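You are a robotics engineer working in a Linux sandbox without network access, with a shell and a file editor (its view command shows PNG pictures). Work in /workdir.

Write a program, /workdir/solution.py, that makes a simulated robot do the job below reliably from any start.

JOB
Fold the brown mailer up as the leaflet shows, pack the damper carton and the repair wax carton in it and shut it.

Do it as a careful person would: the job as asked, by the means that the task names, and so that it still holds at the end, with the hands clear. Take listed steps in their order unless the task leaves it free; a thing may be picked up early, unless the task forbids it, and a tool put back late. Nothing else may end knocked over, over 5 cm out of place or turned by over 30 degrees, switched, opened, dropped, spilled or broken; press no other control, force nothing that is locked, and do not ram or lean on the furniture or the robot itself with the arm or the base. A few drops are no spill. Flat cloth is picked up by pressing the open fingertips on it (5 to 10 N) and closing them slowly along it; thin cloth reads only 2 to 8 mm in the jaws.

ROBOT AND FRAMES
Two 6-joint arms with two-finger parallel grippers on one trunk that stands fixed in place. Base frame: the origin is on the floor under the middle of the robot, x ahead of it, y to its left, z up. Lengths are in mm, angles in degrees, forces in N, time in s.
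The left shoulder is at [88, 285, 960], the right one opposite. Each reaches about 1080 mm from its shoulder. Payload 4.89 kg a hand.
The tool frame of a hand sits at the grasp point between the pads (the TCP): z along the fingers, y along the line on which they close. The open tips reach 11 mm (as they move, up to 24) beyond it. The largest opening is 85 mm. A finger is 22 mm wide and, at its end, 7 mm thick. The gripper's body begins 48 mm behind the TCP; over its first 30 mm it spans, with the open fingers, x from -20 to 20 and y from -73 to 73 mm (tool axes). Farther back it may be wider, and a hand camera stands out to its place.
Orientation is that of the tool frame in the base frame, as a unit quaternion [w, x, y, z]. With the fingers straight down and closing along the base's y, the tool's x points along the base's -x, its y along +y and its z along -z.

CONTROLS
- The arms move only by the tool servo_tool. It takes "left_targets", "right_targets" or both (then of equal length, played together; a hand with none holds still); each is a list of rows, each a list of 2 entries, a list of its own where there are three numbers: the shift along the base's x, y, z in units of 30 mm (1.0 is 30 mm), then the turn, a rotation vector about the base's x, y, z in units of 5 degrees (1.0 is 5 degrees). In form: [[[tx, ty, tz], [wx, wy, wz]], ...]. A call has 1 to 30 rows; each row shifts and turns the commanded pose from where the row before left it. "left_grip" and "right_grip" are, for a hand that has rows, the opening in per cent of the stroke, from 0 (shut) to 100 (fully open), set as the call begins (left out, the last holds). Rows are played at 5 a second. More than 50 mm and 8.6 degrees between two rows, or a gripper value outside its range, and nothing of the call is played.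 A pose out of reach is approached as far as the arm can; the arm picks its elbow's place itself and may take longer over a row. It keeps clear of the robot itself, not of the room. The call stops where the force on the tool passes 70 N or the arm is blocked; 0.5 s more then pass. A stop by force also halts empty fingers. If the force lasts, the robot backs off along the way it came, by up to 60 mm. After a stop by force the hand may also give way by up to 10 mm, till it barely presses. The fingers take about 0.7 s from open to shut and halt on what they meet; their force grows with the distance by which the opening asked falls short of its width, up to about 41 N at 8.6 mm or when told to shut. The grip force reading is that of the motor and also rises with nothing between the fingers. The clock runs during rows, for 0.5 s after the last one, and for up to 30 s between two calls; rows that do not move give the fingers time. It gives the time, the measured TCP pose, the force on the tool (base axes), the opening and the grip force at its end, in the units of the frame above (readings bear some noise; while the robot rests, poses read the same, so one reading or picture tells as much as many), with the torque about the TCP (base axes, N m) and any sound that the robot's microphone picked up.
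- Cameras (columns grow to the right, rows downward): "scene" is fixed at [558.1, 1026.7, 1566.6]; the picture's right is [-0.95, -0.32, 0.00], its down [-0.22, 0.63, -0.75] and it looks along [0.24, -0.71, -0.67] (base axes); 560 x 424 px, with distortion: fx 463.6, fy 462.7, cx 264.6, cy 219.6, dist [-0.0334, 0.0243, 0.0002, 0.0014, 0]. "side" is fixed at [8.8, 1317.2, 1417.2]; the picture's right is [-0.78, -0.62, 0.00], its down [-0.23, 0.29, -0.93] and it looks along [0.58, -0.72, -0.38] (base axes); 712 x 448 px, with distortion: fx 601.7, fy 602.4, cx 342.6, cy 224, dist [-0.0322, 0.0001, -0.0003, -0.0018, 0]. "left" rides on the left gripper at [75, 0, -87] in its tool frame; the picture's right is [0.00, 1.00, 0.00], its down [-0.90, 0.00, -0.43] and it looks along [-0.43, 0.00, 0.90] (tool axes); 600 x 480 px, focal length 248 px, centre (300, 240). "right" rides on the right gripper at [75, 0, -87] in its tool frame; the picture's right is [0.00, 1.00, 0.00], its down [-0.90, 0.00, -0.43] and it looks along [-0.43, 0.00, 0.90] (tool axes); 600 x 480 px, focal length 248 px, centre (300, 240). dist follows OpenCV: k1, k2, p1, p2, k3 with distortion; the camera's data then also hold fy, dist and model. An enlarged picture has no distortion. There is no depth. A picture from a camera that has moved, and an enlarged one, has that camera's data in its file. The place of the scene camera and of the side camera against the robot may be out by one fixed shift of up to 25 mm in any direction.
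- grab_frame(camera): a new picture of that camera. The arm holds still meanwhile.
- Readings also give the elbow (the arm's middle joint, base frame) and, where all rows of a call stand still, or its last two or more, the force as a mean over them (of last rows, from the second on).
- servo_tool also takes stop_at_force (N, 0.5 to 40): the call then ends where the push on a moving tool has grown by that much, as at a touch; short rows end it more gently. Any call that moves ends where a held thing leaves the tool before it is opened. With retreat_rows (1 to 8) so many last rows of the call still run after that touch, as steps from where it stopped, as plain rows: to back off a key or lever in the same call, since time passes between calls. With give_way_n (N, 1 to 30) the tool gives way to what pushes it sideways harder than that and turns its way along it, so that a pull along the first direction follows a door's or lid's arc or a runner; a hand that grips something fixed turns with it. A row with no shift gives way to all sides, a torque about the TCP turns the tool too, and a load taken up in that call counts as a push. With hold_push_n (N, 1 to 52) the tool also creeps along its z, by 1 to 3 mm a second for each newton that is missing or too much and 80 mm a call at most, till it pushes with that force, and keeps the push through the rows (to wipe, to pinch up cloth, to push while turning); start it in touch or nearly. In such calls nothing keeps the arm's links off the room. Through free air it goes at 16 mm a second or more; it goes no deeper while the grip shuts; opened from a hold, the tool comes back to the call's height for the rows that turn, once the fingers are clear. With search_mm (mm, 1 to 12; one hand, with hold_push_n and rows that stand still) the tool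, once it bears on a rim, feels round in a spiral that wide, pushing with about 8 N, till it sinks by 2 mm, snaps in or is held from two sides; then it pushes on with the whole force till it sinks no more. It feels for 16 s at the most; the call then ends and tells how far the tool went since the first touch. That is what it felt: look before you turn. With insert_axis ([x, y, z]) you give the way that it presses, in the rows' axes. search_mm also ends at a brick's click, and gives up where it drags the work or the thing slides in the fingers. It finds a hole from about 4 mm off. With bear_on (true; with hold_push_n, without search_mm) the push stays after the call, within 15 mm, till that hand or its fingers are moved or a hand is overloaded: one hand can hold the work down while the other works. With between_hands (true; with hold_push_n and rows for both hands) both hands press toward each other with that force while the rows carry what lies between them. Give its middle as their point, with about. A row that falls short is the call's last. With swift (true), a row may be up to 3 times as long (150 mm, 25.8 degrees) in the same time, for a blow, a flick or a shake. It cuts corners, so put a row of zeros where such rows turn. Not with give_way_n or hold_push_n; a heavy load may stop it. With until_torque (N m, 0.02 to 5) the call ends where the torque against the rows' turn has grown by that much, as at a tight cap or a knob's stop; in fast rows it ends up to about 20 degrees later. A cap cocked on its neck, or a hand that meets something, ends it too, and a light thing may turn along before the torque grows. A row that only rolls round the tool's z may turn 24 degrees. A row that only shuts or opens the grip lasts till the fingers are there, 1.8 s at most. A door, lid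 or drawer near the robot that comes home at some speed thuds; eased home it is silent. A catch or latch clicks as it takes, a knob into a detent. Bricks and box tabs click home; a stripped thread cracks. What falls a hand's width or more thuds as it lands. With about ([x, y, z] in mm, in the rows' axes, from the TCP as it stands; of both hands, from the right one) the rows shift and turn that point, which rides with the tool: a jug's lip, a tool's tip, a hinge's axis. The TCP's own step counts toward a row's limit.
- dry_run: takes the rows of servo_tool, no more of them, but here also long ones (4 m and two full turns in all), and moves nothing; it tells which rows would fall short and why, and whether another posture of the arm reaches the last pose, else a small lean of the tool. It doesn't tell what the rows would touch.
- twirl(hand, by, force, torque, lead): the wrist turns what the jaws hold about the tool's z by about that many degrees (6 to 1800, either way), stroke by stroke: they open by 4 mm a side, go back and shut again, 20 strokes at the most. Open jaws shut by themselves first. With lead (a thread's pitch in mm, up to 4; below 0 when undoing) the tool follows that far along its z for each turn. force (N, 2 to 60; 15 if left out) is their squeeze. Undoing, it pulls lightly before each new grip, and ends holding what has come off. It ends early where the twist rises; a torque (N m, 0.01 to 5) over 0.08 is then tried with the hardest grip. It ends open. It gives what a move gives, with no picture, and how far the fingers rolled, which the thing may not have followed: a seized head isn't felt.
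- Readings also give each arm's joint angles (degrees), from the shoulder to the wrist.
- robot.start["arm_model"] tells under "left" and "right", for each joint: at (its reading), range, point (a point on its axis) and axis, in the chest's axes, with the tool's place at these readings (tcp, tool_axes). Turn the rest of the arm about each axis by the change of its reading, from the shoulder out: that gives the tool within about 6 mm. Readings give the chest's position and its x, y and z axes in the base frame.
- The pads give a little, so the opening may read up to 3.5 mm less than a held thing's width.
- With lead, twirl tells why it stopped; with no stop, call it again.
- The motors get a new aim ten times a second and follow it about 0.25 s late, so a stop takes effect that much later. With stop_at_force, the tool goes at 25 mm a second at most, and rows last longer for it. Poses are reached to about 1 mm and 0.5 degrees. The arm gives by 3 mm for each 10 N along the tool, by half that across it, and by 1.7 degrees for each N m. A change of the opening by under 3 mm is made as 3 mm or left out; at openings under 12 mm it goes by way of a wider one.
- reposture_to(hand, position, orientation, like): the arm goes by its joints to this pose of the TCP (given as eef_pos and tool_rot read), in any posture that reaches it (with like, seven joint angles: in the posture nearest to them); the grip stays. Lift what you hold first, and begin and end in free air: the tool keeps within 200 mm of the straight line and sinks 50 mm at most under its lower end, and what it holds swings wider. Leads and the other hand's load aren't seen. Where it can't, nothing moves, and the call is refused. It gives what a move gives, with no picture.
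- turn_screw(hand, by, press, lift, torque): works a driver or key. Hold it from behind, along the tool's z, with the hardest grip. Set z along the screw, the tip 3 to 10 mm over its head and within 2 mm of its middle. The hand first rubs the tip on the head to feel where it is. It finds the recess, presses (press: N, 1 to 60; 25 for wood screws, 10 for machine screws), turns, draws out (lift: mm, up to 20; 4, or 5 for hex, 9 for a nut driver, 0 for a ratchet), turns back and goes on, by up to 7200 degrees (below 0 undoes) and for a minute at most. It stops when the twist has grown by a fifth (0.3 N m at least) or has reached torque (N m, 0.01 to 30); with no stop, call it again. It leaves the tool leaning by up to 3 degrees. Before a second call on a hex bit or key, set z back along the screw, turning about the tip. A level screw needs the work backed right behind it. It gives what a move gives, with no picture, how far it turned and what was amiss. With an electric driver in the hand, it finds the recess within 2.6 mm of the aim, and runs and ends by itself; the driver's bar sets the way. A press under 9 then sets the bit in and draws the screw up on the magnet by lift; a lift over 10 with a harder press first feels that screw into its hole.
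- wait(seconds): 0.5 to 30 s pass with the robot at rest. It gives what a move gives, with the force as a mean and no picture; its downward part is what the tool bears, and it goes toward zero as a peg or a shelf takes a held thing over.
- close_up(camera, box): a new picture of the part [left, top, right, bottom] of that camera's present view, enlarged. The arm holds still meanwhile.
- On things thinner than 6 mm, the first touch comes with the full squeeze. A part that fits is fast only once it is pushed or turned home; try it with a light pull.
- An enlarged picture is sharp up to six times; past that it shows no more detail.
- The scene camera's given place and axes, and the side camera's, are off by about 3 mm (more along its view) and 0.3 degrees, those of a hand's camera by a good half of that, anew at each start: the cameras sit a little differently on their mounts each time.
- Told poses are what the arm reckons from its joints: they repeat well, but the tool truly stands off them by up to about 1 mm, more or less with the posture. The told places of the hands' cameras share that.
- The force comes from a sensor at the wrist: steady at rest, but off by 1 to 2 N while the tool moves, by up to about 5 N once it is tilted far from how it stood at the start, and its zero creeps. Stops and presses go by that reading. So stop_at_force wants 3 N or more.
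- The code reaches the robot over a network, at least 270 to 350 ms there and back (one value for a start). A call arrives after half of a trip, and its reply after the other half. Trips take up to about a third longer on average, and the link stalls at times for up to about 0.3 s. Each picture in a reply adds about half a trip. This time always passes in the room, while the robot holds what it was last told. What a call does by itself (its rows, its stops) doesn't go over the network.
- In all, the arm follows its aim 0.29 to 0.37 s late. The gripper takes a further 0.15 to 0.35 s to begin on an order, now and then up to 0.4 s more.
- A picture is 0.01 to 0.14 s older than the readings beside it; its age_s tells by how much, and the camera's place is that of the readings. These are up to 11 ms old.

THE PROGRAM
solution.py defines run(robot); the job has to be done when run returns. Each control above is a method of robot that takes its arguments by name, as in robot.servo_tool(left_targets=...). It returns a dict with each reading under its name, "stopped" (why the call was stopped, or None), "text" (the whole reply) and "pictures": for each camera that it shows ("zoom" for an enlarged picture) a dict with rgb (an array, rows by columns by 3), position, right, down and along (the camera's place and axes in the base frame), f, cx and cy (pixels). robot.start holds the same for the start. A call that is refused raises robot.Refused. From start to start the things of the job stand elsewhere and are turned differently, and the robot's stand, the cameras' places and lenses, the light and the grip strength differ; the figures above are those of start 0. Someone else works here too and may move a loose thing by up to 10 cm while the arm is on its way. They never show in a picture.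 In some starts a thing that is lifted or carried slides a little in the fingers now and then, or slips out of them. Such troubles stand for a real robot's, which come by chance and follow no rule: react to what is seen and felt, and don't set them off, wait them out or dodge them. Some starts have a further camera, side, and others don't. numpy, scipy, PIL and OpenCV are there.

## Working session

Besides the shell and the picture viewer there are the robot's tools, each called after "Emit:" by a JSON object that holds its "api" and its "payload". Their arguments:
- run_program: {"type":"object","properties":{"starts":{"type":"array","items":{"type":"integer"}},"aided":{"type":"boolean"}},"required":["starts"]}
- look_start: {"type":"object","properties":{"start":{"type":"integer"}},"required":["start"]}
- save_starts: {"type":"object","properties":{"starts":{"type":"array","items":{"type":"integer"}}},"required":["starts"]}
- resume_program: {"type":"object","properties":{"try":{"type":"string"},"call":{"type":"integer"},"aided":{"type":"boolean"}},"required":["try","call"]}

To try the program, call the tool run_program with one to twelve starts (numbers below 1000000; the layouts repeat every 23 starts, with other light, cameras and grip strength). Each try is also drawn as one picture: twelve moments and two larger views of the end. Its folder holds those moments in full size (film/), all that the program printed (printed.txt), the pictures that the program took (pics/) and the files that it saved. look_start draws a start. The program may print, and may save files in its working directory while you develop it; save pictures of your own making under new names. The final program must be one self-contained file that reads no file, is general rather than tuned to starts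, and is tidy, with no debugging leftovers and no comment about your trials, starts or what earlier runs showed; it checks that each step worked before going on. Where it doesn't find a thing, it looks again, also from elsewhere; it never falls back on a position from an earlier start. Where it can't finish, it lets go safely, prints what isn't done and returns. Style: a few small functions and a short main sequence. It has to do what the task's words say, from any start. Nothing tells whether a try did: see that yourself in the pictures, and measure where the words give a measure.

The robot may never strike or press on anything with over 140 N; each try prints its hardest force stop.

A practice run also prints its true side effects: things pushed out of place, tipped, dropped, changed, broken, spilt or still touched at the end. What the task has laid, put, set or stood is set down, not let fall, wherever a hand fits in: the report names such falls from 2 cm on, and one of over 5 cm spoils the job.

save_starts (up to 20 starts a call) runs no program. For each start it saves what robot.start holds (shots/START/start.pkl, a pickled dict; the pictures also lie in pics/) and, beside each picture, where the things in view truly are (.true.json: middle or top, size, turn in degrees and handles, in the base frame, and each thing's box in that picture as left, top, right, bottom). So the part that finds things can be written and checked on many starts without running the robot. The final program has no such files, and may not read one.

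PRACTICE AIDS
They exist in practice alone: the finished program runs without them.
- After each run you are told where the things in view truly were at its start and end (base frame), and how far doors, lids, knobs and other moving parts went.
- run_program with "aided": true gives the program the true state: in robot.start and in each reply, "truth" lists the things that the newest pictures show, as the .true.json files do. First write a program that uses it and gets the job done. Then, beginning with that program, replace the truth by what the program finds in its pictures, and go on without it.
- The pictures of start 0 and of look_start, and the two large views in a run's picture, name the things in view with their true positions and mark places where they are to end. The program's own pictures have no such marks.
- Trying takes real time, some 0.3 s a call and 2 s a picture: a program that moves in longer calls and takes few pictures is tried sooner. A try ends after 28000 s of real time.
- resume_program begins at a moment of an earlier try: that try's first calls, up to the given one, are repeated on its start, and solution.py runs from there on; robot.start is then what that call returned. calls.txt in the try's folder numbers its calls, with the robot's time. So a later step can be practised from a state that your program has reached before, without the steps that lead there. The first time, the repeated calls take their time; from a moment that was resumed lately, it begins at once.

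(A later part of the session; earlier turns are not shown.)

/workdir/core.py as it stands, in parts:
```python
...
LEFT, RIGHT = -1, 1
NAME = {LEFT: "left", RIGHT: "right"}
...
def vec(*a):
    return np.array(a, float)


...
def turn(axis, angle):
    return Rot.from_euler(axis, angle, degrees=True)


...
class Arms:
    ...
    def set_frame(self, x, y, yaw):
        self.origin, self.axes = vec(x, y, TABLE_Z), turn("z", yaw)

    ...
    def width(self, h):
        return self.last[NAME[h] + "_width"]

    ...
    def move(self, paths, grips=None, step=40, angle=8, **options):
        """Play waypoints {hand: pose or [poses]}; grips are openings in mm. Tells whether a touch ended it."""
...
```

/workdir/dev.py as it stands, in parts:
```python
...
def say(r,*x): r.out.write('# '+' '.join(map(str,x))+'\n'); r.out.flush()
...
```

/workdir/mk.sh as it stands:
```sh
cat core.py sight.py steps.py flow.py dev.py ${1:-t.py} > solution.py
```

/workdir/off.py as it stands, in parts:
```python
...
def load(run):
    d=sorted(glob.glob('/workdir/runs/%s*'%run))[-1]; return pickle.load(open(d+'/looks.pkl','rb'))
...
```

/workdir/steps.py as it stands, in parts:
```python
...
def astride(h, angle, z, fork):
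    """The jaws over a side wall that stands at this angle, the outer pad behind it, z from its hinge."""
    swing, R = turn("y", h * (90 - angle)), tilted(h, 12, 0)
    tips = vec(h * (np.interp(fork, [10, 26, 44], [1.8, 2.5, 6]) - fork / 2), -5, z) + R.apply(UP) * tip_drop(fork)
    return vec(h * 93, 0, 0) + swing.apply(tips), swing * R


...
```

```bash
cd /workdir; for d in runs/04[3-6]*; do echo "== $d"; grep -n "roll_side\|tuck_side\|lock" $d/trace.txt | sed 's/^[0-9]*://; s/stopped in row.*left the tool.*/LEFT-TOOL/' | cut -c1-200 | awk '{o=""; for(i=1;i<=NF;i++){ if($i!~/^M=/ && $i!~/^(dam|rep)/) o=o" "$i}; print o}' ; done | head -230
```

```text
== runs/043_start11
 120 roll_side L(-82,-4,23)w26F3,-1,0 R(32,-58,29)w3F-4,1,-1 lfe=90 lwt=99 liw=59 low=90 lbe=90
 121 roll_side L(-85,-4,23)w21F3,0,5 R(32,-58,29)w3F-3,0,-1 lfe=89 lwt=89 liw=76 low=89 lbe=89
 122 roll_side L(-87,-4,24)w16F2,2,6 R(32,-58,29)w3F-4,0,-1 lwt=74 liw=98
 123 roll_side L(-89,-4,24)w9F1,-1,4 lfe=90 lwt=72 liw=108 low=90 lbe=90 bw=87
 124 roll_side L(-89,-4,24)w30 lwt=76 liw=103
 125 roll_side L(-90,-4,84)w30F1,1,-2 l=-11
 126 roll_side L(-88,-1,75) lwt=77 liw=102
 127 roll_side L(-88,0,68)F1,-4,13 R(32,-58,29)w3F-3,2,-1 lwt=80 liw=99 bw=88 !heard: click, click
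 128 roll_side L(-129,-30,141)F1,1,-2
 155 roll_side L(-31,-57,28)w3F2,2,-1 R(83,-6,25)w26F-1,0,1 rfe=90 row=90 riw=59 rwt=99 rbe=90
 156 roll_side L(-31,-57,28)w3F4,1,0 R(85,-6,25)w22F-3,1,1 rfe=89 row=89 riw=71 rwt=92 rbe=89
 157 roll_side L(-31,-57,28)w3F5,2,-1 R(88,-6,26)w16F-4,0,5 riw=95 rwt=76
 158 roll_side L(-32,-57,28)w3F3,4,-1 R(90,-6,26)w10F-1,-2,7 rfe=90 row=90 riw=106 rwt=74 rbe=90
 159 roll_side R(90,-7,26)w30 riw=103 rwt=76
 160 roll_side R(90,-6,85)w30 riw=102 rwt=77
 161 roll_side R(88,0,78)
 162 roll_side L(-32,-57,28)w3F1,3,-1 R(87,0,67)F0,-1,10 riw=98 rwt=81 !heard: click, click
 163 roll_side R(129,-30,141) bw=89
== runs/043_start7
== runs/044_start11
 135 roll_side L(-82,-5,24)w26F2,0,0 R(31,-56,28)w3F-3,1,-1 lfe=90 lwt=99 liw=58 low=90 lbe=90
 136 roll_side L(-85,-5,24)w22F3,1,4 R(31,-56,28)w3F-3,0,-1 lfe=89 lwt=90 liw=74 low=89 lbe=89
 137 roll_side L(-88,-5,25)w16F1,-1,6 R(31,-56,28)w3F-4,1,-1 lfe=90 lwt=75 liw=96
 138 roll_side L(-90,-4,25)w9F-1,-1,5 lwt=72 liw=108 low=90 lbe=90 bw=87
 139 roll_side L(-90,-4,25)w30 lwt=76 liw=103
 140 roll_side L(-90,-5,84)w30F1,0,-2
 141 roll_side L(-89,0,78) lwt=77 liw=102
 142 roll_side L(-88,1,68)F0,-3,12 R(31,-56,28)w3F-2,2,-1 lwt=81 liw=99 bw=88 !heard: click, click
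 143 roll_side L(-128,-30,142)
 171 roll_side L(-32,-57,28)w3F3,0,0 R(81,-4,24)w26 rfe=90 row=90 riw=58 rwt=99 rbe=90
 172 roll_side L(-31,-58,28)w3F3,2,-1 R(84,-3,24)w22F-2,0,4 rfe=89 row=89 riw=72 rwt=92 rbe=89
 173 roll_side L(-31,-58,28)w3F4,1,-1 R(87,-4,25)w17F-3,1,6 riw=92 rwt=78
 174 roll_side L(-32,-57,28)w3F2,2,-1 R(90,-3,25)w9F0,-1,7 rfe=90 row=90 riw=106 rwt=74 rbe=90
 175 roll_side L(-32,-57,28)w3F2,2,-1 R(90,-4,25)w30 riw=103 rwt=76
 176 roll_side L(-32,-57,28)w3F2,2,-1 R(89,-4,85)w30 riw=102 rwt=77
 177 roll_side R(87,0,76)
 178 roll_side L(-32,-57,28)w3F2,3,0 R(86,0,67)F0,-3,14 riw=98 rwt=81 !heard: click, click
 179 roll_side L(-32,-57,28)w3F1,2,-1 R(127,-30,140) bw=89
== runs/044_start7
 146 roll_side L(-82,-6,25)w26F2,0,2 lfe=90 low=90 lwt=99 liw=58 lbe=90
 147 roll_side L(-85,-6,24)w23F4,-2,3 R(31,-57,28)w3F-4,1,1 lfe=89 low=89 lwt=96 liw=66 lbe=89
 148 roll_side L(-87,-6,24)w18F5,-2,6 R(31,-57,28)w3F-6,-1,2 lwt=80 liw=89
 149 roll_side L(-90,-5,25)w9F0,-1,7 lfe=90 low=90 lwt=71 liw=109 lbe=90
 150 roll_side L(-90,-5,25)w30 lwt=77 liw=102
 151 roll_side L(-89,-5,84)w30
 152 roll_side L(-88,0,78) R(32,-57,28)w3F-1,-1,2
 153 roll_side L(-88,0,68)F2,-3,13 lwt=81 liw=98 bw=88 !heard: click, click
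 154 roll_side L(-128,-31,142) R(32,-57,28)w3F0,0,2
 182 roll_side R(82,-4,24)w26F-1,0,2 riw=58 rfe=90 rwt=99 row=90 rbe=90
 183 roll_side R(84,-4,24)w23F-3,-1,4 riw=68 rfe=89 rwt=94 row=89 rbe=89
 184 roll_side L(-31,-58,28)w3F3,1,-1 R(87,-4,25)w19F-3,-1,6 riw=84 rwt=83
 185 roll_side R(89,-4,25)w9F0,-1,7 riw=106 rfe=90 rwt=74 row=90 rbe=90
 186 roll_side R(90,-4,25)w30 riw=102 rwt=77
 187 roll_side R(89,-5,84)w30 rwt=78
 188 roll_side R(88,0,78) riw=101
 189 roll_side R(88,0,68)F0,-3,11 riw=99 rwt=80 !heard: click, click
 190 roll_side R(129,-29,142) rwt=81 bw=89
== runs/045_start17
 137 roll_side L(-82,-5,24)w26F2,1,2 lfe=90 lwt=99 low=90 liw=59 lbe=90
 138 roll_side L(-84,-5,24)w23F4,-1,5 R(31,-58,29)w3F-5,0,1 lfe=89 lwt=95 low=89 liw=68 lbe=89
 139 roll_side L(-87,-5,25)w18F4,-1,6 R(31,-58,29)w3F-5,0,0 lwt=79 liw=91
 140 roll_side L(-90,-5,24)w9F2,0,6 lfe=90 lwt=74 low=90 liw=106 lbe=90
 141 roll_side L(-90,-5,24)w30 lwt=77 liw=102
 142 roll_side L(-90,-5,84)w30 lwt=78 l=-11
 143 roll_side L(-88,0,78) liw=101
 144 roll_side L(-88,0,68)F1,-2,13 lwt=81 liw=98 !heard: click, click
 145 roll_side L(-128,-30,142)
 173 roll_side R(83,-5,25)w27F1,-1,3 rfe=90 row=90 rwt=99 riw=57 rbe=90
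 174 roll_side R(85,-5,24)w23F-2,-1,2 rfe=89 row=89 rwt=96 riw=66 rbe=89
 175 roll_side L(-31,-58,28)w3F3,1,1 R(86,-6,24)w21F-3,0,4 rwt=90 riw=74
 176 roll_side L(-31,-58,28)w3F4,1,0 R(88,-6,25)w18F-4,-1,5 rwt=81 riw=88
 177 roll_side R(88,-6,25)w30 rfe=90 row=90 rwt=70 riw=109 rbe=90
 178 roll_side R(90,-5,84)w30
 179 roll_side R(88,-1,78)
 180 roll_side R(86,0,69)F-4,0,10
 181 roll_side R(128,-30,141)
 193 roll_side R(82,-5,24)w26
 194 roll_side R(86,-5,22)w18
 195 roll_side R(88,-5,22)w13
 196 roll_side R(90,-4,22)w9 rwt=73
 197 roll_side R(90,-4,22)w30 rwt=75 riw=104
 198 roll_side R(90,-5,84)w30
 199 roll_side R(88,0,78) rwt=76
 200 roll_side R(87,0,68)F0,-2,11 rwt=81 riw=98 !heard: click, click
 201 roll_side R(128,-30,142) bw=89
== runs/045_start19
 118 roll_side L(-82,-6,23)w26 R(32,-58,28)w3F-2,0,1 lfe=90 low=90 lwt=99 liw=60 lbe=90
 119 roll_side L(-85,-6,24)w22F3,-1,5 R(31,-58,28)w3F-3,0,1 lfe=89 low=89 lwt=89 liw=76 lbe=89
 120 roll_side L(-88,-6,25)w16F3,1,6 R(32,-58,28)w3F-2,0,1 fw=88 lwt=74 liw=98
 121 roll_side L(-90,-5,24)w9F0,-2,8 fw=87 lfe=90 low=90 lwt=72 liw=108 lbe=90
 122 roll_side L(-90,-5,24)w30 lwt=76 liw=103
 123 roll_side L(-90,-6,83)w30
 124 roll_side L(-88,0,78) lwt=77 liw=102
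 125 roll_side L(-88,-1,68)F2,-1,17 R(32,-58,28)w3F-2,1,1 lwt=82 bw=88 liw=97 !heard: click, click
 126 roll_side L(-128,-31,141) fw=88
 154 roll_side R(83,-5,25)w27F1,1,5 rfe=90 riw=57 rwt=99 row=90 rbe=90
 155 roll_side L(-32,-58,27)w3F-3,0,-1 R(85,-5,25)w22F-1,0,6 riw=69 rwt=93 row=89
 156 roll_side R(88,-6,26)w17F0,-1,8 riw=94 rwt=76 row=90
 157 roll_side L(-33,-58,27)w3F-4,0,0 R(90,-5,26)w9F2,1,8 riw=106 rwt=74
 158 roll_side R(91,-5,26)w30 riw=103 rwt=76
 159 roll_side R(90,-6,84)w30 riw=102 rwt=77
 160 roll_side R(88,0,78)
 161 roll_side R(86,0,67)F-3,0,10 riw=98 rwt=81 !heard: click, click
 162 roll_side R(128,-30,141) bw=89
== runs/045_start22
 119 roll_side L(-83,-5,24)w26F1,0,2 R(32,-58,28)w3F-2,1,3 lfe=90 low=90 lwt=99 lbe=90 liw=59
 120 roll_side L(-86,-6,24)w21F3,-1,6 R(32,-58,28)w3F-3,1,1 lfe=89 low=89 lwt=90 lbe=89 liw=74
 121 roll_side L(-88,-5,25)w16F2,-2,7 R(31,-58,28)w3F-6,1,1 lwt=75 liw=96
 122 roll_side L(-91,-5,25)w10F1,0,7 R(32,-58,28)w3F-3,2,2 lfe=90 low=90 lwt=73 lbe=90 liw=107
 123 roll_side L(-91,-5,25)w30 R(32,-58,28)w3F-2,2,2 lwt=76 liw=103
 124 roll_side L(-91,-5,84)w30 R(32,-58,29)w3F-1,1,2
 125 roll_side L(-88,0,79) R(32,-58,28)w3F-1,1,2 lwt=77 liw=102
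 126 roll_side L(-88,0,67)F0,-2,11 R(32,-58,28)w3F-2,3,2 lwt=81 bw=88 liw=98 !heard: click, click
 127 roll_side L(-127,-30,142)
 155 roll_side R(83,-6,25)w26F0,0,4 riw=58 rfe=90 rwt=99 row=90 rbe=90
 156 roll_side R(85,-6,25)w22F2,-1,6 riw=72 rfe=89 rwt=92 row=89 rbe=89
 157 roll_side L(-31,-58,29)w3F3,-4,2 R(87,-6,25)w18F-1,1,7 riw=87 rwt=81
 158 roll_side L(-32,-58,29)w3F-3,-2,0 R(90,-5,26)w9F3,1,9 riw=106 rfe=90 rwt=74 row=90 rbe=90
 159 roll_side R(91,-5,26)w30 riw=103 rwt=76
 160 roll_side R(90,-6,84)w30 riw=102 rwt=77
 161 roll_side R(88,0,78)F0,0,2
 162 roll_side R(87,0,68)F0,-1,11 riw=98 rwt=81 !heard: click, click
 163 roll_side R(128,-30,142) bw=89
== runs/046_start1
 149 roll_side L(-83,-5,26)w26F2,0,1 R(32,-57,29)w3F-1,-2,-2 lfe=90 low=90 lwt=99 liw=60 lbe=90
 150 roll_side L(-84,-5,25)w23F6,-1,4 R(31,-57,29)w3F-3,-2,-2 lfe=89 low=89 lwt=96 liw=66 lbe=89
 151 roll_side L(-86,-5,25)w21F8,-2,7 R(30,-57,29)w3F-5,-2,-1 lwt=90 liw=74
 152 roll_side L(-87,-5,25)w20F8,-3,8 R(30,-57,29)w3F-7,0,-2 lwt=86 liw=79
 153 roll_side L(-86,-5,26)w30 lwt=82 liw=78
 154 roll_side L(-90,-5,84)w30 R(32,-57,29)w3F0,-2,-2 lfe=85 low=54 lwt=57 liw=48 lbe=85
 155 roll_side L(-90,-1,80)w14F-3,-4,3 lfe=83 fw=87 low=44 lwt=62 liw=41 lbe=83
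 156 roll_side L(-89,0,67)w4F-1,-3,13 R(33,-57,29)w3F2,0,-2 lfe=81 fw=88 low=33 lwt=72 liw=52 lbe=82
 157 roll_side L(-122,-26,129) R(32,-57,29)w3F0,-2,-2 lfe=82 low=35 lwt=54 liw=46 lbe=80 !LEFT-TOOL
 158 roll_side L(-128,-30,141) R(32,-57,29)w3F0,-2,-1 low=36
 171 roll_side L(-83,-3,30)w88F-1,6,13 R(31,-59,29)w3F0,-5,-2 lfe=118 low=57 lwt=56 liw=62 lbe=119 bw=86
 172 roll_side L(-85,-3,29)w88F3,5,15 R(31,-59,29)w3F-1,-4,-2 lfe=106 low=56 lbe=110
 173 roll_side L(-87,-3,29)w88F4,4,16 R(31,-59,29)w3F-2,-4,-2 lfe=89 low=53 lbe=97
 174 roll_side L(-88,-3,29)w88F5,3,15 R(31,-59,29)w3F-2,-4,-2 lfe=86 lbe=94
 175 roll_side L(-88,-2,35)w87F-1,0,6 R(32,-58,29)w3F2,-4,-2 lwt=58 liw=61
 176 roll_side L(-89,-5,84)w30 R(32,-57,29)w3F1,-2,-2 lfe=84 low=48 lwt=54 liw=46 lbe=83
 177 roll_side L(-89,-1,80)w15F-3,-3,4 R(33,-56,29)w3F3,-1,-2 low=46 lwt=63 liw=39
 178 roll_side L(-88,0,67)w8F-1,-1,12 R(33,-57,29)w3F3,-1,-2 lfe=82 low=36 lwt=74 liw=48 lbe=82
 179 roll_side L(-121,-25,127) R(32,-57,29)w3F1,-2,-2 lwt=54 liw=46 lbe=79 !LEFT-TOOL
 180 roll_side L(-128,-30,142) R(32,-57,29)w3F0,-2,-2
 193 roll_side L(-83,-2,30)w88F0,4,15 R(31,-59,29)w3F0,-5,-2 lfe=112 low=58 lwt=56 liw=61 lbe=117 bw=85
 194 roll_side L(-84,-2,30)w88F4,3,18 R(31,-59,29)w3F-1,-4,-2 lfe=101 low=57 liw=62 lbe=110
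 195 roll_side L(-86,-2,31)w88F5,3,18 R(30,-59,29)w3F-2,-4,-2 lfe=87 low=55 liw=63 lbe=100
 196 roll_side L(-87,-2,31)w88F8,4,18 R(30,-59,29)w3F-4,-4,-2 lfe=86 lbe=98
 197 roll_side L(-87,-2,36)w87F0,0,6 R(32,-58,29)w3F1,-4,-2 low=54 lwt=57 liw=61
 198 roll_side L(-89,-5,84)w30 R(32,-57,29)w3F0,-2,-2 lfe=84 low=47 lwt=54 liw=46 lbe=83
 199 roll_side L(-89,-1,79)w13F-2,-4,3 R(33,-56,29)w3F2,0,-2 low=45 lwt=62 liw=42
 200 roll_side L(-87,1,70)F0,-4,17 lfe=81 low=34 lwt=68 liw=56 lbe=84
 201 roll_side L(-125,-28,135) R(32,-57,29)w3F1,-2,-2 lfe=82 low=38 lwt=54 liw=46 lbe=82 bw=86 !LEFT-TOOL
 202 roll_side L(-128,-30,142) R(32,-57,29)w3F1,-3,-2
 215 roll_side L(-82,-2,30)w88F-1,6,14 R(31,-59,29)w3F0,-5,-2 lfe=120 low=58 lwt=57 liw=61 lbe=120 bw=86
 216 roll_side L(-84,-2,29)w88F3,5,17 R(31,-59,29)w3F-1,-4,-2 lfe=106 low=56 lbe=109
 217 roll_side L(-86,-2,29)w88F3,5,16 R(31,-59,29)w3F-1,-5,-2 lfe=94 low=54 liw=62 lbe=100
 218 roll_side L(-87,-3,30)w88F4,3,16 R(31,-59,29)w3F-1,-4,-2 lfe=88 low=53 lbe=95
 219 roll_side L(-87,-2,35)w87F-1,0,6 R(32,-58,29)w3F2,-4,-2 lfe=87 lwt=58 liw=61
 220 roll_side L(-89,-5,84)w30 R(32,-57,29)w3F0,-3,-2 lfe=84 low=50 lwt=54 liw=46 lbe=83
 221 roll_side L(-89,-1,80)w16F-3,-2,4 R(32,-57,29)w3F3,-1,-2 fw=87 low=47 lwt=62 liw=38
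 222 roll_side L(-89,1,67)w11F-1,-1,12 R(33,-57,29)w3F4,-1,-2 lfe=82 low=37 lwt=77 liw=44 lbe=81
 223 roll_side L(-117,-22,121) R(32,-57,29)w3F1,-2,-2 fw=88 low=36 lwt=54 liw=46 lbe=80 !LEFT-TOOL
 224 roll_side L(-128,-30,142) R(32,-57,29)w3F0,-2,-2
== runs/046_start12
== runs/046_start22
 163 roll_side L(-83,-6,25)w26 lfe=90 low=90 lwt=99 lbe=90 liw=59
 164 roll_side L(-85,-6,24)w21F1,-2,6 R(32,-57,28)w3F-3,1,0 lfe=89 low=89 lwt=91 lbe=89 liw=73
 165 roll_side L(-88,-6,25)w17F3,-1,9 R(31,-57,28)w3F-4,2,0 lwt=77 liw=94
 166 roll_side L(-91,-6,25)w9F0,-2,6 R(32,-57,28)w3F-3,2,0 lfe=90 low=90 lwt=73 lbe=90 liw=107
 167 roll_side L(-91,-6,25)w30 lwt=76 liw=103
 168 roll_side L(-91,-6,84)w30 lwt=77 liw=102
 169 roll_side L(-88,0,78)
 170 roll_side L(-88,0,67)F0,-2,13 R(32,-57,29)w3F-2,2,1 lwt=80 bw=88 liw=99 !heard: click, click
 171 roll_side L(-128,-30,142)
 201 roll_side R(83,-4,26)w27F1,-1,4 riw=56 rfe=90 rwt=99 row=90 rbe=90
 202 roll_side L(-32,-57,28)w3F-2,-2,0 R(85,-4,25)w22F2,-1,7 riw=67 rfe=89 rwt=95 row=89 rbe=89
 203 roll_side R(86,-4,25)w21F-1,0,7 riw=74 rwt=90
 204 roll_side R(87,-4,25)w20F-3,1,7 riw=78 rwt=88
 205 roll_side R(86,-5,26)w30 rwt=80 row=88
 206 roll_side R(90,-4,83)w30 riw=47 rfe=86 rwt=57 row=58 rbe=86
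 207 roll_side R(87,0,79) riw=49 rfe=85 rwt=60 row=51
 208 roll_side R(86,0,68)F0,-1,10 riw=54 rfe=86 rwt=65 row=49
 209 roll_side R(127,-31,142) riw=45 rfe=85 rwt=54
 222 roll_side L(-30,-58,27)w3F3,-6,2 R(81,-2,32)w72F-3,7,12 riw=66 rfe=110 rwt=53 row=54 rbe=110
 223 roll_side L(-30,-58,27)w3F2,-4,0 R(84,-3,28)w75F-3,6,10 riw=64 rfe=85 rwt=56 row=50 rbe=86
 224 roll_side L(-30,-58,27)w3F3,-4,0 R(86,-3,28)w75F-4,5,10 riw=63 rwt=57 row=48
 225 roll_side L(-30,-58,27)w3F3,-4,0 R(88,-3,27)w76F-4,5,10 rfe=84 rwt=58 row=47
 226 roll_side L(-31,-58,27)w3F2,-3,0 R(87,-3,32)w73F0,-1,9 riw=62 rwt=59 row=46
 227 roll_side R(89,-5,83)w49 riw=45 rwt=54 row=45 !LEFT-TOOL
 228 roll_side R(90,-5,84)w30
 229 roll_side L(-32,-56,28)w3F-2,0,0 R(90,0,81)w12F4,-1,6 riw=32 rwt=68 row=46
 230 roll_side L(-33,-57,28)w3F-3,-1,0 R(87,0,68)F-1,0,13 riw=56 rfe=82 row=35
 231 roll_side R(122,-26,130) riw=45 rwt=54 row=34 !LEFT-TOOL
 232 roll_side R(128,-30,142) row=35
 245 roll_side L(-31,-58,28)w3F2,-6,2 R(82,-2,31)w72F-1,6,12 riw=66 rfe=126 row=56 rbe=129 bw=89
 246 roll_side L(-31,-58,28)w3F2,-4,0 R(86,-2,28)w74F0,3,11 riw=65 rfe=107 row=53 rbe=107
 247 roll_side L(-31,-58,28)w3F1,-4,-1 R(88,-3,28)w76F-1,3,11 riw=64 rfe=102 rwt=55 rbe=101
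 248 roll_side L(-31,-58,28)w3F1,-4,0 R(89,-3,28)w76F-1,3,10 rfe=94 row=52 rbe=93
 249 roll_side L(-31,-58,28)w3F0,-3,0 R(89,-3,33)w73F-1,0,10 riw=63 rwt=57 row=51 rbe=92
 250 roll_side R(89,-5,84)w32 riw=45 rfe=85 rwt=55 row=53 rbe=86 !LEFT-TOOL
 251 roll_side R(89,-5,84)w30 rwt=54 row=51
 252 roll_side R(90,0,82)w14F5,-1,7 riw=27 rfe=84 fw=87 rwt=69 row=48
 253 roll_side L(-34,-57,28)w3F-6,-1,1 R(92,0,66)w14F10,-2,9 riw=17 rfe=81 rwt=98 row=36
 254 roll_side L(-30,-58,31)w4F-1,-11,9 R(129,-27,139)w4F-2,9,-5 riw=6 rfe=88 fw=91 rwt=15 row=62 lwt=81
```

```bash
cd /workdir; python3 -c "
import pickle,numpy as np
for run,rng,h in (('046_start1',(149,153),'left'),('046_start22',(163,167),'left'),('046_start22',(201,205),'right'),('045_start17',(137,141),'left'),('045_start17',(173,177),'right'),('045_start19',(118,122),'left'),('045_start19',(154,158),'right'),('044_start7',(146,150),'left'),('044_start11',(135,139),'left')):
  L=pickle.load(open('runs/%s/log.pkl'%run,'rb')); print(run,h)
  o='left' if h=='right' else 'right'
  for n,tag,r,T in L:
    if rng[0]<=n<=rng[1]: print(' ',n,r['time'],'w',r[h+'_width'],'gf',r[h+'_grasp_force'],'other',r[o+'_grasp_force'],r[h+'_force'],r[h+'_moment'],[round(T[h+k]['now'],1) for k in (' outer wall',' wall top',' inner wall')])
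"; cat old/* 2>/dev/null | grep -n "def roll_side" | head; diff <(sed -n '/^def roll_side/,/^def carton_grip/p' runs/046_start1/solution.py) /dev/null
```

```text
046_start1 left
  149 393.7 w 26.4 gf 0.7 other 19.5 [-0.2, -1.6, 1.2] [0.04, -0.03, 0.07] [90.1, 98.9, 60.5]
  150 396.3 w 22.9 gf 12.5 other 19.1 [-0.5, -6.0, 3.9] [-0.23, -0.11, 0.19] [89.1, 95.8, 66.0]
  151 398.9 w 21.1 gf 18.9 other 18.8 [-1.8, -8.4, 7.4] [-0.4, 0.06, 0.16] [89.0, 90.0, 74.1]
  152 401.5 w 20.5 gf 21.4 other 18.9 [-3.0, -8.5, 8.1] [-0.45, 0.04, 0.17] [89.0, 86.5, 79.1]
  153 404.3 w 30.4 gf 0.1 other 19.0 [0.5, -1.6, 0.4] [0.1, 0.01, 0.08] [88.6, 81.9, 78.2]
046_start22 left
  163 428.7 w 25.9 gf 0.7 other 35.1 [0.1, -0.3, 0.8] [-0.19, -0.04, 0.0] [90.1, 98.8, 59.1]
  164 432.0 w 21.2 gf 19.0 other 34.6 [-1.6, -1.5, 5.9] [-0.59, 0.26, 0.04] [89.0, 90.7, 73.1]
  165 434.6 w 16.6 gf 19.3 other 34.9 [-1.1, -3.5, 8.7] [-0.48, 0.13, 0.13] [89.1, 76.7, 93.7]
  166 437.2 w 9.4 gf 24.7 other 34.7 [-1.8, -0.4, 6.3] [-0.19, -0.44, -0.11] [90.0, 73.2, 107.0]
  167 439.6 w 30.2 gf 0.1 other 34.8 [-0.5, 0.5, -0.2] [-0.08, -0.1, 0.0] [89.7, 76.4, 102.8]
046_start22 right
  201 522.6 w 26.6 gf 2.2 other 35.1 [-0.9, -1.4, 4.5] [0.0, -0.01, 0.03] [90.4, 99.3, 56.4]
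  202 525.2 w 22.3 gf 23.0 other 34.9 [-0.7, -2.3, 7.2] [0.28, 0.13, -0.04] [89.1, 95.1, 67.0]
  203 527.8 w 20.9 gf 33.5 other 35.5 [-0.1, 1.4, 6.8] [0.56, 0.2, -0.08] [89.0, 89.8, 74.4]
  204 530.4 w 20.5 gf 30.5 other 35.1 [0.7, 3.4, 6.6] [0.6, 0.25, -0.14] [89.0, 87.5, 77.7]
  205 532.9 w 29.9 gf 0.5 other 34.5 [-0.7, 1.3, 0.8] [0.01, -0.04, -0.01] [88.4, 80.2, 78.0]
045_start17 left
  137 352.4 w 26.4 gf 1.0 other 23.0 [0.7, -1.6, 2.5] [-0.04, 0.09, -0.01] [90.1, 99.0, 58.8]
  138 354.9 w 22.8 gf 15.1 other 23.0 [-0.6, -3.6, 5.1] [-0.32, 0.21, 0.05] [89.1, 94.6, 67.6]
  139 357.9 w 17.7 gf 13.3 other 23.0 [-1.4, -3.6, 6.3] [-0.28, 0.17, 0.15] [89.1, 78.6, 90.8]
  140 360.4 w 9.3 gf 28.1 other 23.1 [0.1, -2.1, 5.6] [0.03, -0.29, -0.08] [89.8, 74.1, 106.1]
  141 362.7 w 30.3 gf 0.1 other 23.2 [0.9, -0.6, 0.8] [0.06, 0.16, -0.02] [89.7, 77.1, 102.1]
045_start17 right
  173 439.8 w 26.7 gf 1.5 other 23.0 [-0.6, -0.7, 2.6] [-0.07, -0.08, -0.02] [90.3, 99.3, 56.7]
  174 442.3 w 23.1 gf 15.8 other 22.5 [-0.9, 2.4, 2.4] [0.22, -0.04, -0.06] [89.1, 95.9, 65.9]
  175 444.8 w 21.3 gf 22.6 other 22.5 [-0.1, 3.1, 3.7] [0.5, 0.09, -0.16] [89.0, 89.9, 74.3]
  176 447.3 w 18.0 gf 19.7 other 23.2 [-0.9, 3.5, 4.6] [0.4, 0.1, -0.24] [89.0, 80.6, 87.8]
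  177 449.6 w 29.7 gf 0.0 other 22.7 [-0.9, 0.5, 0.0] [-0.09, -0.12, -0.07] [89.9, 69.5, 109.1]
045_start19 left
  118 298.3 w 26.0 gf 0.6 other 35.4 [0.8, -1.1, 1.1] [-0.06, 0.1, 0.0] [90.0, 98.6, 60.5]
  119 300.8 w 21.6 gf 17.7 other 36.0 [-1.3, -2.9, 5.0] [-0.24, 0.13, 0.06] [89.0, 88.6, 76.0]
  120 303.3 w 15.6 gf 10.6 other 35.8 [0.9, -2.8, 5.7] [-0.1, 0.1, 0.06] [89.3, 74.1, 97.9]
  121 305.8 w 9.2 gf 35.0 other 36.0 [-1.7, -0.5, 7.8] [0.04, 0.39, -0.07] [90.0, 71.6, 108.5]
  122 308.1 w 29.9 gf 0.1 other 36.0 [0.8, -0.6, -0.8] [0.08, 0.08, 0.0] [89.7, 75.9, 103.3]
045_start19 right
  154 382.7 w 26.8 gf 2.5 other 36.0 [1.1, -0.8, 4.6] [-0.12, 0.14, -0.02] [90.4, 99.4, 57.1]
  155 385.2 w 22.4 gf 20.2 other 35.8 [0.3, 1.4, 6.2] [0.32, 0.03, -0.06] [89.4, 93.3, 69.1]
  156 387.7 w 17.2 gf 20.3 other 35.8 [-1.1, -0.4, 8.1] [0.17, 0.16, -0.08] [90.1, 75.7, 93.9]
  157 390.2 w 9.2 gf 18.2 other 36.0 [0.9, -1.5, 8.5] [0.01, 0.21, 0.02] [90.3, 74.2, 105.9]
  158 392.9 w 30.4 gf 0.0 other 35.4 [0.5, 0.6, 0.5] [-0.05, 0.09, -0.01] [89.7, 76.3, 102.9]
044_start7 left
  146 389.8 w 26.2 gf 1.2 other 26.0 [-0.2, -1.8, 2.3] [0.14, -0.08, 0.03] [90.2, 98.9, 57.8]
  147 392.4 w 23.0 gf 17.0 other 26.3 [-1.5, -4.1, 2.6] [-0.26, -0.06, 0.14] [89.1, 95.6, 66.2]
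  148 395.8 w 17.9 gf 16.8 other 25.4 [-2.1, -5.3, 6.0] [-0.14, -0.04, 0.26] [89.0, 79.7, 89.0]
  149 398.3 w 9.3 gf 22.8 other 25.9 [-1.3, -0.4, 7.2] [0.21, 0.14, 0.01] [90.0, 71.4, 108.8]
  150 400.6 w 30.4 gf 0.1 other 26.0 [-1.0, -1.4, 0.0] [0.22, -0.13, 0.04] [89.7, 76.7, 102.5]
044_start11 left
  135 345.9 w 25.9 gf 0.9 other 39.0 [0.0, -1.9, 0.5] [0.04, 0.08, 0.03] [90.2, 98.9, 58.5]
  136 348.5 w 21.6 gf 19.0 other 39.2 [0.7, -2.6, 4.3] [-0.29, 0.21, 0.11] [89.0, 90.4, 73.5]
  137 351.3 w 15.8 gf 12.5 other 38.6 [-0.9, -1.4, 6.1] [-0.1, 0.24, 0.12] [89.3, 75.2, 96.0]
  138 353.8 w 9.4 gf 35.2 other 38.3 [-1.5, 0.6, 4.8] [-0.1, -0.07, -0.05] [90.1, 72.1, 108.1]
  139 356.2 w 29.9 gf 0.0 other 38.5 [0.0, -0.1, -0.8] [-0.03, -0.02, 0.0] [89.7, 76.0, 103.1]
556:def roll_side(a, h):
1,13d0
< def roll_side(a, h):
<     a.move({h: [a.shifted(h, 0, 0, 0)] + roll_arc(h, 26)}, {h: 26}, step=8)
<     for w in (18, 13, 0):
<         a.move({h: [(vec(h * np.interp(w, [10, 36], [89.8, 77.5]), -5, 22), tilted(h, 12, 0))] * 8}, {h: w}, step=4)
<     a.stay(h, 3, 30)
<     a.move({h: a.shifted(h, 0, 0, 62)})
<     R = attitude(10, -90)
<     a.move({h: [(vec(h * 88, 0, 78), R)] * 3}, {h: 0})
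<     a.move({h: [(vec(h * 88, 0, 62), R)] * 2}, step=3)
<     a.move({h: a.shifted(h, h * 40, -30, 80)})
< 
< 
< def carton_grip(width, z, lean=0, v=0, back=0):
```

```bash
cd /workdir
grep "^# place" runs/046_start1/trace.txt runs/046_start22/trace.txt
cat > t.py <<'E'
def ast(h,z,fork,roll=0):
    p,R=astride(h,90,z,fork); pivot=vec(h*94.5,-5,z); T=turn("y",h*roll)
    return pivot+T.apply(p-pivot),T*R
def gf(a,h,tag): say(a.robot,tag,'w',a.width(h),'gf',a.last[NAME[h]+'_grasp_force'])
def main(a,r):
    a.set_frame(664,210,-90); h=LEFT; a.holding={-h}; Z=13
    a.move({h:ast(h,Z,26)},step=5); gf(a,h,'low')
    for w in (18,13,0):
        a.move({h:[ast(h,Z,max(w,12))]*6},{h:w},step=4); gf(a,h,w)
    if a.width(h)>12:
        for roll in (4,8,12):
            a.move({h:[ast(h,Z,14,roll)]*3},step=4); gf(a,h,'roll%d'%roll)
E
sh mk.sh
```

```text
runs/046_start1/trace.txt:# place [629. 200. -90.] 0
runs/046_start1/trace.txt:# place [664. 210. -90.] 3
runs/046_start22/trace.txt:# place [628. 190. -90.] 30
runs/046_start22/trace.txt:# place [663. 280. -90.] 11
```

Emit:
{"api": "resume_program", "payload": {"try": "046_start1", "call": 149, "aided": true}}

```text
start 1: the program ran to its end; ended at 405 s after 6 calls; force stops 0; side effects: sm mailer front is still touched; sm mailer left side is still touched; sm mailer left inner is still touched; picture: runs/048_start1/film.png
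truly, at the start (base frame, mm): brown mailer middle [758.0, 210.0, 741.0], turned -114.0 degrees; damper carton middle [665.0, -166.0, 761.0], turned -60.0 degrees; brown mailer inside top [762.0, 208.0, 743.0], turned -114.0 degrees; repair wax carton middle [734.0, -126.0, 760.0], turned -60.0 degrees; spares board middle [693.0, -150.0, 746.0], turned -60.0 degrees; brown mailer left front ear middle [726.0, 350.0, 741.0], turned to -0.0 degrees (shut 90.0, open 0.0); brown mailer front wall middle [678.0, 246.0, 741.0], turned to 0.0 degrees (shut 90.0, open 0.0); brown mailer left outer wall middle [809.0, 324.0, 741.0], turned to -0.0 degrees (shut 90.0, open 0.0); brown mailer left wall top middle [824.0, 356.0, 741.0], turned to 0.0 degrees (shut 90.0, open 0.0); brown mailer left inner wall middle [838.0, 387.0, 741.0], turned to 0.0 degrees (shut 90.0, open 0.0); brown mailer right inner wall middle [679.0, 33.0, 741.0], turned to 0.0 degrees (shut 90.0, open 0.0); brown mailer right wall top middle [693.0, 64.0, 741.0], turned to 0.0 degrees (shut 90.0, open 0.0); brown mailer right back ear middle [791.0, 70.0, 741.0], turned to 0.0 degrees (shut 90.0, open 0.0); brown mailer right outer wall middle [707.0, 96.0, 741.0], turned to -0.0 degrees (shut 90.0, open 0.0); brown mailer left back ear middle [884.0, 280.0, 741.0], turned to 0.0 degrees (shut 90.0, open 0.0); brown mailer right front ear middle [632.0, 140.0, 741.0], turned to -0.0 degrees (shut 90.0, open 0.0)
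truly, at the end (base frame, mm): brown mailer middle [665.0, 209.0, 742.0], turned -90.0 degrees; damper carton middle [665.0, -166.0, 761.0], turned -60.0 degrees; brown mailer inside top [669.0, 209.0, 743.0], turned -90.0 degrees; repair wax carton middle [734.0, -126.0, 760.0], turned -60.0 degrees; brown mailer left inner wall middle [665.0, 296.0, 776.0], turned to 108.7 degrees (shut 90.0, open 0.0); brown mailer left outer wall middle [665.0, 302.0, 773.0], turned to 90.0 degrees (shut 90.0, open 0.0); brown mailer left front ear middle [632.0, 299.0, 773.0], turned to 89.6 degrees (shut 90.0, open 0.0); brown mailer left wall top middle [665.0, 299.0, 806.0], turned to 71.5 degrees (shut 90.0, open 0.0); brown mailer left back ear middle [698.0, 299.0, 773.0], turned to 89.6 degrees (shut 90.0, open 0.0); brown mailer front wall middle [607.0, 209.0, 773.0], turned to 87.8 degrees (shut 90.0, open 0.0); brown mailer right front ear middle [631.0, 115.0, 773.0], turned to 81.3 degrees (shut 90.0, open 0.0); brown mailer right back ear middle [698.0, 116.0, 773.0], turned to 84.0 degrees (shut 90.0, open 0.0); brown mailer right outer wall middle [664.0, 84.0, 742.0], turned to 0.6 degrees (shut 90.0, open 0.0); brown mailer back wall middle [723.0, 208.0, 773.0], turned to 86.9 degrees (shut 90.0, open 0.0); brown mailer left lid wing middle [738.0, 314.0, 858.0], turned to 0.1 degrees (shut 90.0, open 0.0); brown mailer right wall top middle [664.0, 49.0, 743.0], turned to 1.1 degrees (shut 90.0, open 0.0)
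truly, parts that move: brown mailer left front ear turns from 90 (shut) to 0 (open) degrees: -0 at the start, -49.6 to 115.6 on the way, 89.6 at the end; brown mailer front wall turns from 90 (shut) to 0 (open) degrees: 0 at the start, -11.6 to 152.5 on the way, 87.8 at the end; brown mailer left outer wall turns from 90 (shut) to 0 (open) degrees: -0 at the start, -0 to 90.1 on the way, 90 at the end; brown mailer left wall top turns from 90 (shut) to 0 (open) degrees: 0 at the start, 0 to 98.9 on the way, 71.5 at the end; brown mailer left inner wall turns from 90 (shut) to 0 (open) degrees: 0 at the start, 0 to 108.7 on the way, 108.7 at the end; brown mailer right inner wall turns from 90 (shut) to 0 (open) degrees: 0 at the start, 0 to 1.1 on the way, 1 at the end; brown mailer right wall top turns from 90 (shut) to 0 (open) degrees: 0 at the start, 0 to 1.3 on the way, 1.1 at the end; brown mailer right back ear turns from 90 (shut) to 0 (open) degrees: 0 at the start, -78.9 to 110.9 on the way, 84 at the end
```

```bash
cd /workdir; d=$(ls -d runs/* | tail -1); cat $d/trace.txt $d/printed.txt | cut -c1-200
```

```text
1 run liw=60 lwt=99 low=90 lfe=90 fw=88 lbe=90 rfe=81 rbe=84 bw=87 row=1 l=-10
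2 run 
3 main L(-81,-4,15)w27F4,1,8 R(32,-57,28)w3F-1,-2,-2 dam:376,1,21 y30 t0 rep:336,70,20 y30 t0 liw=62 lwt=98 rwt=1 M=1,1,1y0t0
# low w 27.3 gf 3.4
4 main L(-84,-5,15)w23F4,0,7 R(31,-57,28)w3F-4,-2,-2 liw=79 lwt=86 low=89 lfe=89 lbe=89 M=0,1,1y0t0
# 18 w 22.9 gf 13.3
5 main L(-87,-5,16)w18F4,0,7 R(31,-57,28)w3F-4,-2,-2 liw=96 lwt=75
# 13 w 17.6 gf 12.9
6 main L(-89,-5,16)w9F0,-1,6 R(32,-57,29)w3F1,-3,-2 liw=109 lwt=71 low=90 lfe=90 lbe=90 M=1,1,2y0t0
# 0 w 9.2 gf 18.0
```

```bash
cd /workdir; sed -i 's/a.set_frame(664,210,-90); h=LEFT/a.set_frame(663,280,-90); h=RIGHT/' t.py; sh mk.sh
```

```text
(no output)
```

Emit:
{"api": "resume_program", "payload": {"try": "046_start22", "call": 201, "aided": true}}

```text
start 22: the program ran to its end; ended at 534 s after 6 calls; force stops 0; side effects: sm mailer front is still touched; sm mailer right side is still touched; sm mailer right inner is still touched; picture: runs/049_start22/film.png
truly, at the start (base frame, mm): brown mailer middle [765.0, 313.0, 741.0], turned -118.0 degrees; damper carton middle [776.0, -101.0, 761.0], turned 3.0 degrees; brown mailer inside top [769.0, 312.0, 743.0], turned -118.0 degrees; repair wax carton middle [771.0, -21.0, 760.0], turned 3.0 degrees; spares board middle [774.0, -69.0, 746.0], turned 3.0 degrees; brown mailer right inner wall middle [675.0, 141.0, 741.0], turned to 0.0 degrees (shut 90.0, open 0.0); brown mailer right front ear middle [635.0, 251.0, 741.0], turned to -0.0 degrees (shut 90.0, open 0.0); brown mailer front wall middle [687.0, 354.0, 741.0], turned to 0.0 degrees (shut 90.0, open 0.0); brown mailer right wall top middle [691.0, 172.0, 741.0], turned to 0.0 degrees (shut 90.0, open 0.0); brown mailer left front ear middle [741.0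, 455.0, 741.0], turned to -0.0 degrees (shut 90.0, open 0.0); brown mailer right outer wall middle [707.0, 203.0, 741.0], turned to -0.0 degrees (shut 90.0, open 0.0); brown mailer right back ear middle [789.0, 171.0, 741.0], turned to 0.0 degrees (shut 90.0, open 0.0); brown mailer right lid wing middle [871.0, 139.0, 741.0], turned to 0.0 degrees (shut 90.0, open 0.0); brown mailer left outer wall middle [823.0, 424.0, 741.0], turned to -0.0 degrees (shut 90.0, open 0.0); brown mailer left wall top middle [839.0, 455.0, 741.0], turned to 0.0 degrees (shut 90.0, open 0.0)
truly, at the end (base frame, mm): brown mailer middle [664.0, 281.0, 742.0], turned -90.0 degrees; damper carton middle [776.0, -101.0, 761.0], turned 3.0 degrees; brown mailer inside top [668.0, 281.0, 743.0], turned -90.0 degrees; repair wax carton middle [771.0, -21.0, 760.0], turned 3.0 degrees; brown mailer right inner wall middle [665.0, 194.0, 775.0], turned to 107.5 degrees (shut 90.0, open 0.0); brown mailer right outer wall middle [665.0, 187.0, 773.0], turned to 90.2 degrees (shut 90.0, open 0.0); brown mailer right front ear middle [632.0, 190.0, 773.0], turned to 89.7 degrees (shut 90.0, open 0.0); brown mailer right wall top middle [665.0, 191.0, 806.0], turned to 72.7 degrees (shut 90.0, open 0.0); brown mailer right back ear middle [698.0, 191.0, 773.0], turned to 89.7 degrees (shut 90.0, open 0.0); brown mailer front wall middle [607.0, 280.0, 773.0], turned to 87.7 degrees (shut 90.0, open 0.0); brown mailer left front ear middle [631.0, 370.0, 773.0], turned to 89.5 degrees (shut 90.0, open 0.0); brown mailer left inner wall middle [664.0, 367.0, 775.0], turned to 98.7 degrees (shut 90.0, open 0.0); brown mailer left wall top middle [664.0, 371.0, 806.0], turned to 80.5 degrees (shut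 90.0, open 0.0); brown mailer left outer wall middle [664.0, 374.0, 774.0], turned to 89.6 degrees (shut 90.0, open 0.0); brown mailer left back ear middle [696.0, 371.0, 773.0], turned to 89.5 degrees (shut 90.0, open 0.0); brown mailer back wall middle [722.0, 281.0, 773.0], turned to 87.8 degrees (shut 90.0, open 0.0)
truly, parts that move: brown mailer right inner wall turns from 90 (shut) to 0 (open) degrees: 0 at the start, 0 to 107.5 on the way, 107.5 at the end; brown mailer right front ear turns from 90 (shut) to 0 (open) degrees: -0 at the start, -55.3 to 114.9 on the way, 89.7 at the end; brown mailer front wall turns from 90 (shut) to 0 (open) degrees: 0 at the start, -10.8 to 154.2 on the way, 87.7 at the end; brown mailer right wall top turns from 90 (shut) to 0 (open) degrees: 0 at the start, 0 to 99.3 on the way, 72.7 at the end; brown mailer left front ear turns from 90 (shut) to 0 (open) degrees: -0 at the start, -55.3 to 116.4 on the way, 89.5 at the end; brown mailer right outer wall turns from 90 (shut) to 0 (open) degrees: -0 at the start, -0 to 90.4 on the way, 90.2 at the end; brown mailer right back ear turns from 90 (shut) to 0 (open) degrees: 0 at the start, -78.9 to 113.6 on the way, 89.7 at the end; brown mailer right lid wing turns from 90 (shut) to 0 (open) degrees: 0 at the start, 0 to 0 on the way, 0 at the end
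```

```bash
cd /workdir; d=$(ls -d runs/* | tail -1); cat $d/trace.txt $d/printed.txt | cut -c1-200
```

```text
1 run rwt=99 riw=56 row=90 rfe=90 fw=88 rbe=90 lfe=90 liw=99 lwt=80 low=90 lbe=90 bw=88
2 run 
3 main R(82,-4,16)w28F2,1,11 dam:381,113,21 y93 t0 rep:301,108,20 y93 t0 riw=60 M=1,1,2y0t0
# low w 27.7 gf 5.9
4 main R(85,-4,16)w22F2,1,11 rwt=84 riw=82 row=89 M=1,1,1y0t0
# 18 w 21.6 gf 19.0
5 main R(89,-4,17)w15F2,-2,10 rwt=71 riw=103 row=90 M=1,1,2y0t0
# 13 w 14.8 gf 9.4
6 main L(-33,-57,28)w3F-5,-2,1 R(90,-3,16)w9F5,1,10 rwt=73 riw=108 M=-1,1,2y0t0
# 0 w 9.4 gf 39.9
```

```bash
cd /workdir; ls runs | tail -4; cat t.py; sed -n '/^def roll_side/,/^def carton_grip/p' steps.py
```

```text
046_start22
047_start1
048_start1
049_start22
def ast(h,z,fork,roll=0):
    p,R=astride(h,90,z,fork); pivot=vec(h*94.5,-5,z); T=turn("y",h*roll)
    return pivot+T.apply(p-pivot),T*R
def gf(a,h,tag): say(a.robot,tag,'w',a.width(h),'gf',a.last[NAME[h]+'_grasp_force'])
def main(a,r):
    a.set_frame(663,280,-90); h=RIGHT; a.holding={-h}; Z=13
    a.move({h:ast(h,Z,26)},step=5); gf(a,h,'low')
    for w in (18,13,0):
        a.move({h:[ast(h,Z,max(w,12))]*6},{h:w},step=4); gf(a,h,w)
    if a.width(h)>12:
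        for roll in (4,8,12):
            a.move({h:[ast(h,Z,14,roll)]*3},step=4); gf(a,h,'roll%d'%roll)
def roll_side(a, h):
    """Stand the side wall up; then the inner finger rolls the inner wall over, and the outer one comes down behind."""
    def pose(u, z, roll):
        R = tilted(h, 12, roll)
        return vec(h * u, -5, z) + turn("y", h * roll).apply([h * 13, 0, 0]) + R.apply(UP) * tip_drop(26), R
    R = side_arc(h, 30, 30)[0][1]
    a.move({h: [(vec(h * 170, -105, 100), R), (vec(h * 160, -90, 16), R)]}, {h: 0})
    top = [touching(vec(h * 96, v, 106), vec(h, 0, 0), tilted(h, pitch, 30)) for v, pitch in ((-30, 45), (-5, 12))]
    a.move({h: side_arc(h, 30, 90) + top}, step=12)
    inner_pad = [(86, 105, 30), (80, 94, 30), (78, 80, 30), (73.5, 66, 30), (71, 55, 20), (69.8, 38, 8), (69.5, 24, 0)]
    a.move({h: top[-1:] + [pose(*p) for p in inner_pad]}, {h: 26}, step=8)


def astride(h, angle, z, fork):
    """The jaws over a side wall that stands at this angle, the outer pad behind it, z from its hinge."""
    swing, R = turn("y", h * (90 - angle)), tilted(h, 12, 0)
    tips = vec(h * (np.interp(fork, [10, 26, 44], [1.8, 2.5, 6]) - fork / 2), -5, z) + R.apply(UP) * tip_drop(fork)
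    return vec(h * 93, 0, 0) + swing.apply(tips), swing * R


def retake_side(a, h, angle):
    """Take a side wall that has sprung back curled between the open jaws, and stand it up again."""
    a.move({h: [astride(h, angle, z, 44) for z in (160, 90)]}, {h: 44})
    a.move({h: [astride(h, t, 52, 44) for t in steps(angle, 90)] + [astride(h, 90, 42, 44)]}, step=8)
    a.move({h: [astride(h, 90, 38, 26)] * 4}, {h: 26}, step=4)


def tuck_side(a, h):
    """Pinch the inner wall up to the outer one, low down, then press its tabs into their slots."""
    a.move({h: astride(h, 90, 11, 26)}, step=5)
    for width in (18, 13, 0, 24, 0, 24, 0):
        a.move({h: [astride(h, 90, 11, max(width, 10))] * 8}, {h: width}, step=4)
        if width == 0 and a.width(h) < 12:
            break
    else:
        raise Snag("the inner wall doesn't come up to the outer one")
    a.stay(h, 3, 30)
    a.move({h: a.shifted(h, 0, 0, 73)})
    R = attitude(10, -90)
    a.move({h: [(vec(h * 88, 0, 80), R)] * 5}, {h: 0})
    a.move({h: [(vec(h * 88, 0, 62), R)] * 2}, step=3)
    a.move({h: [a.shifted(h, 0, 0, 20), a.shifted(h, h * 40, -30, 80)]})


def carton_grip(width, z, lean=0, v=0, back=0):
```

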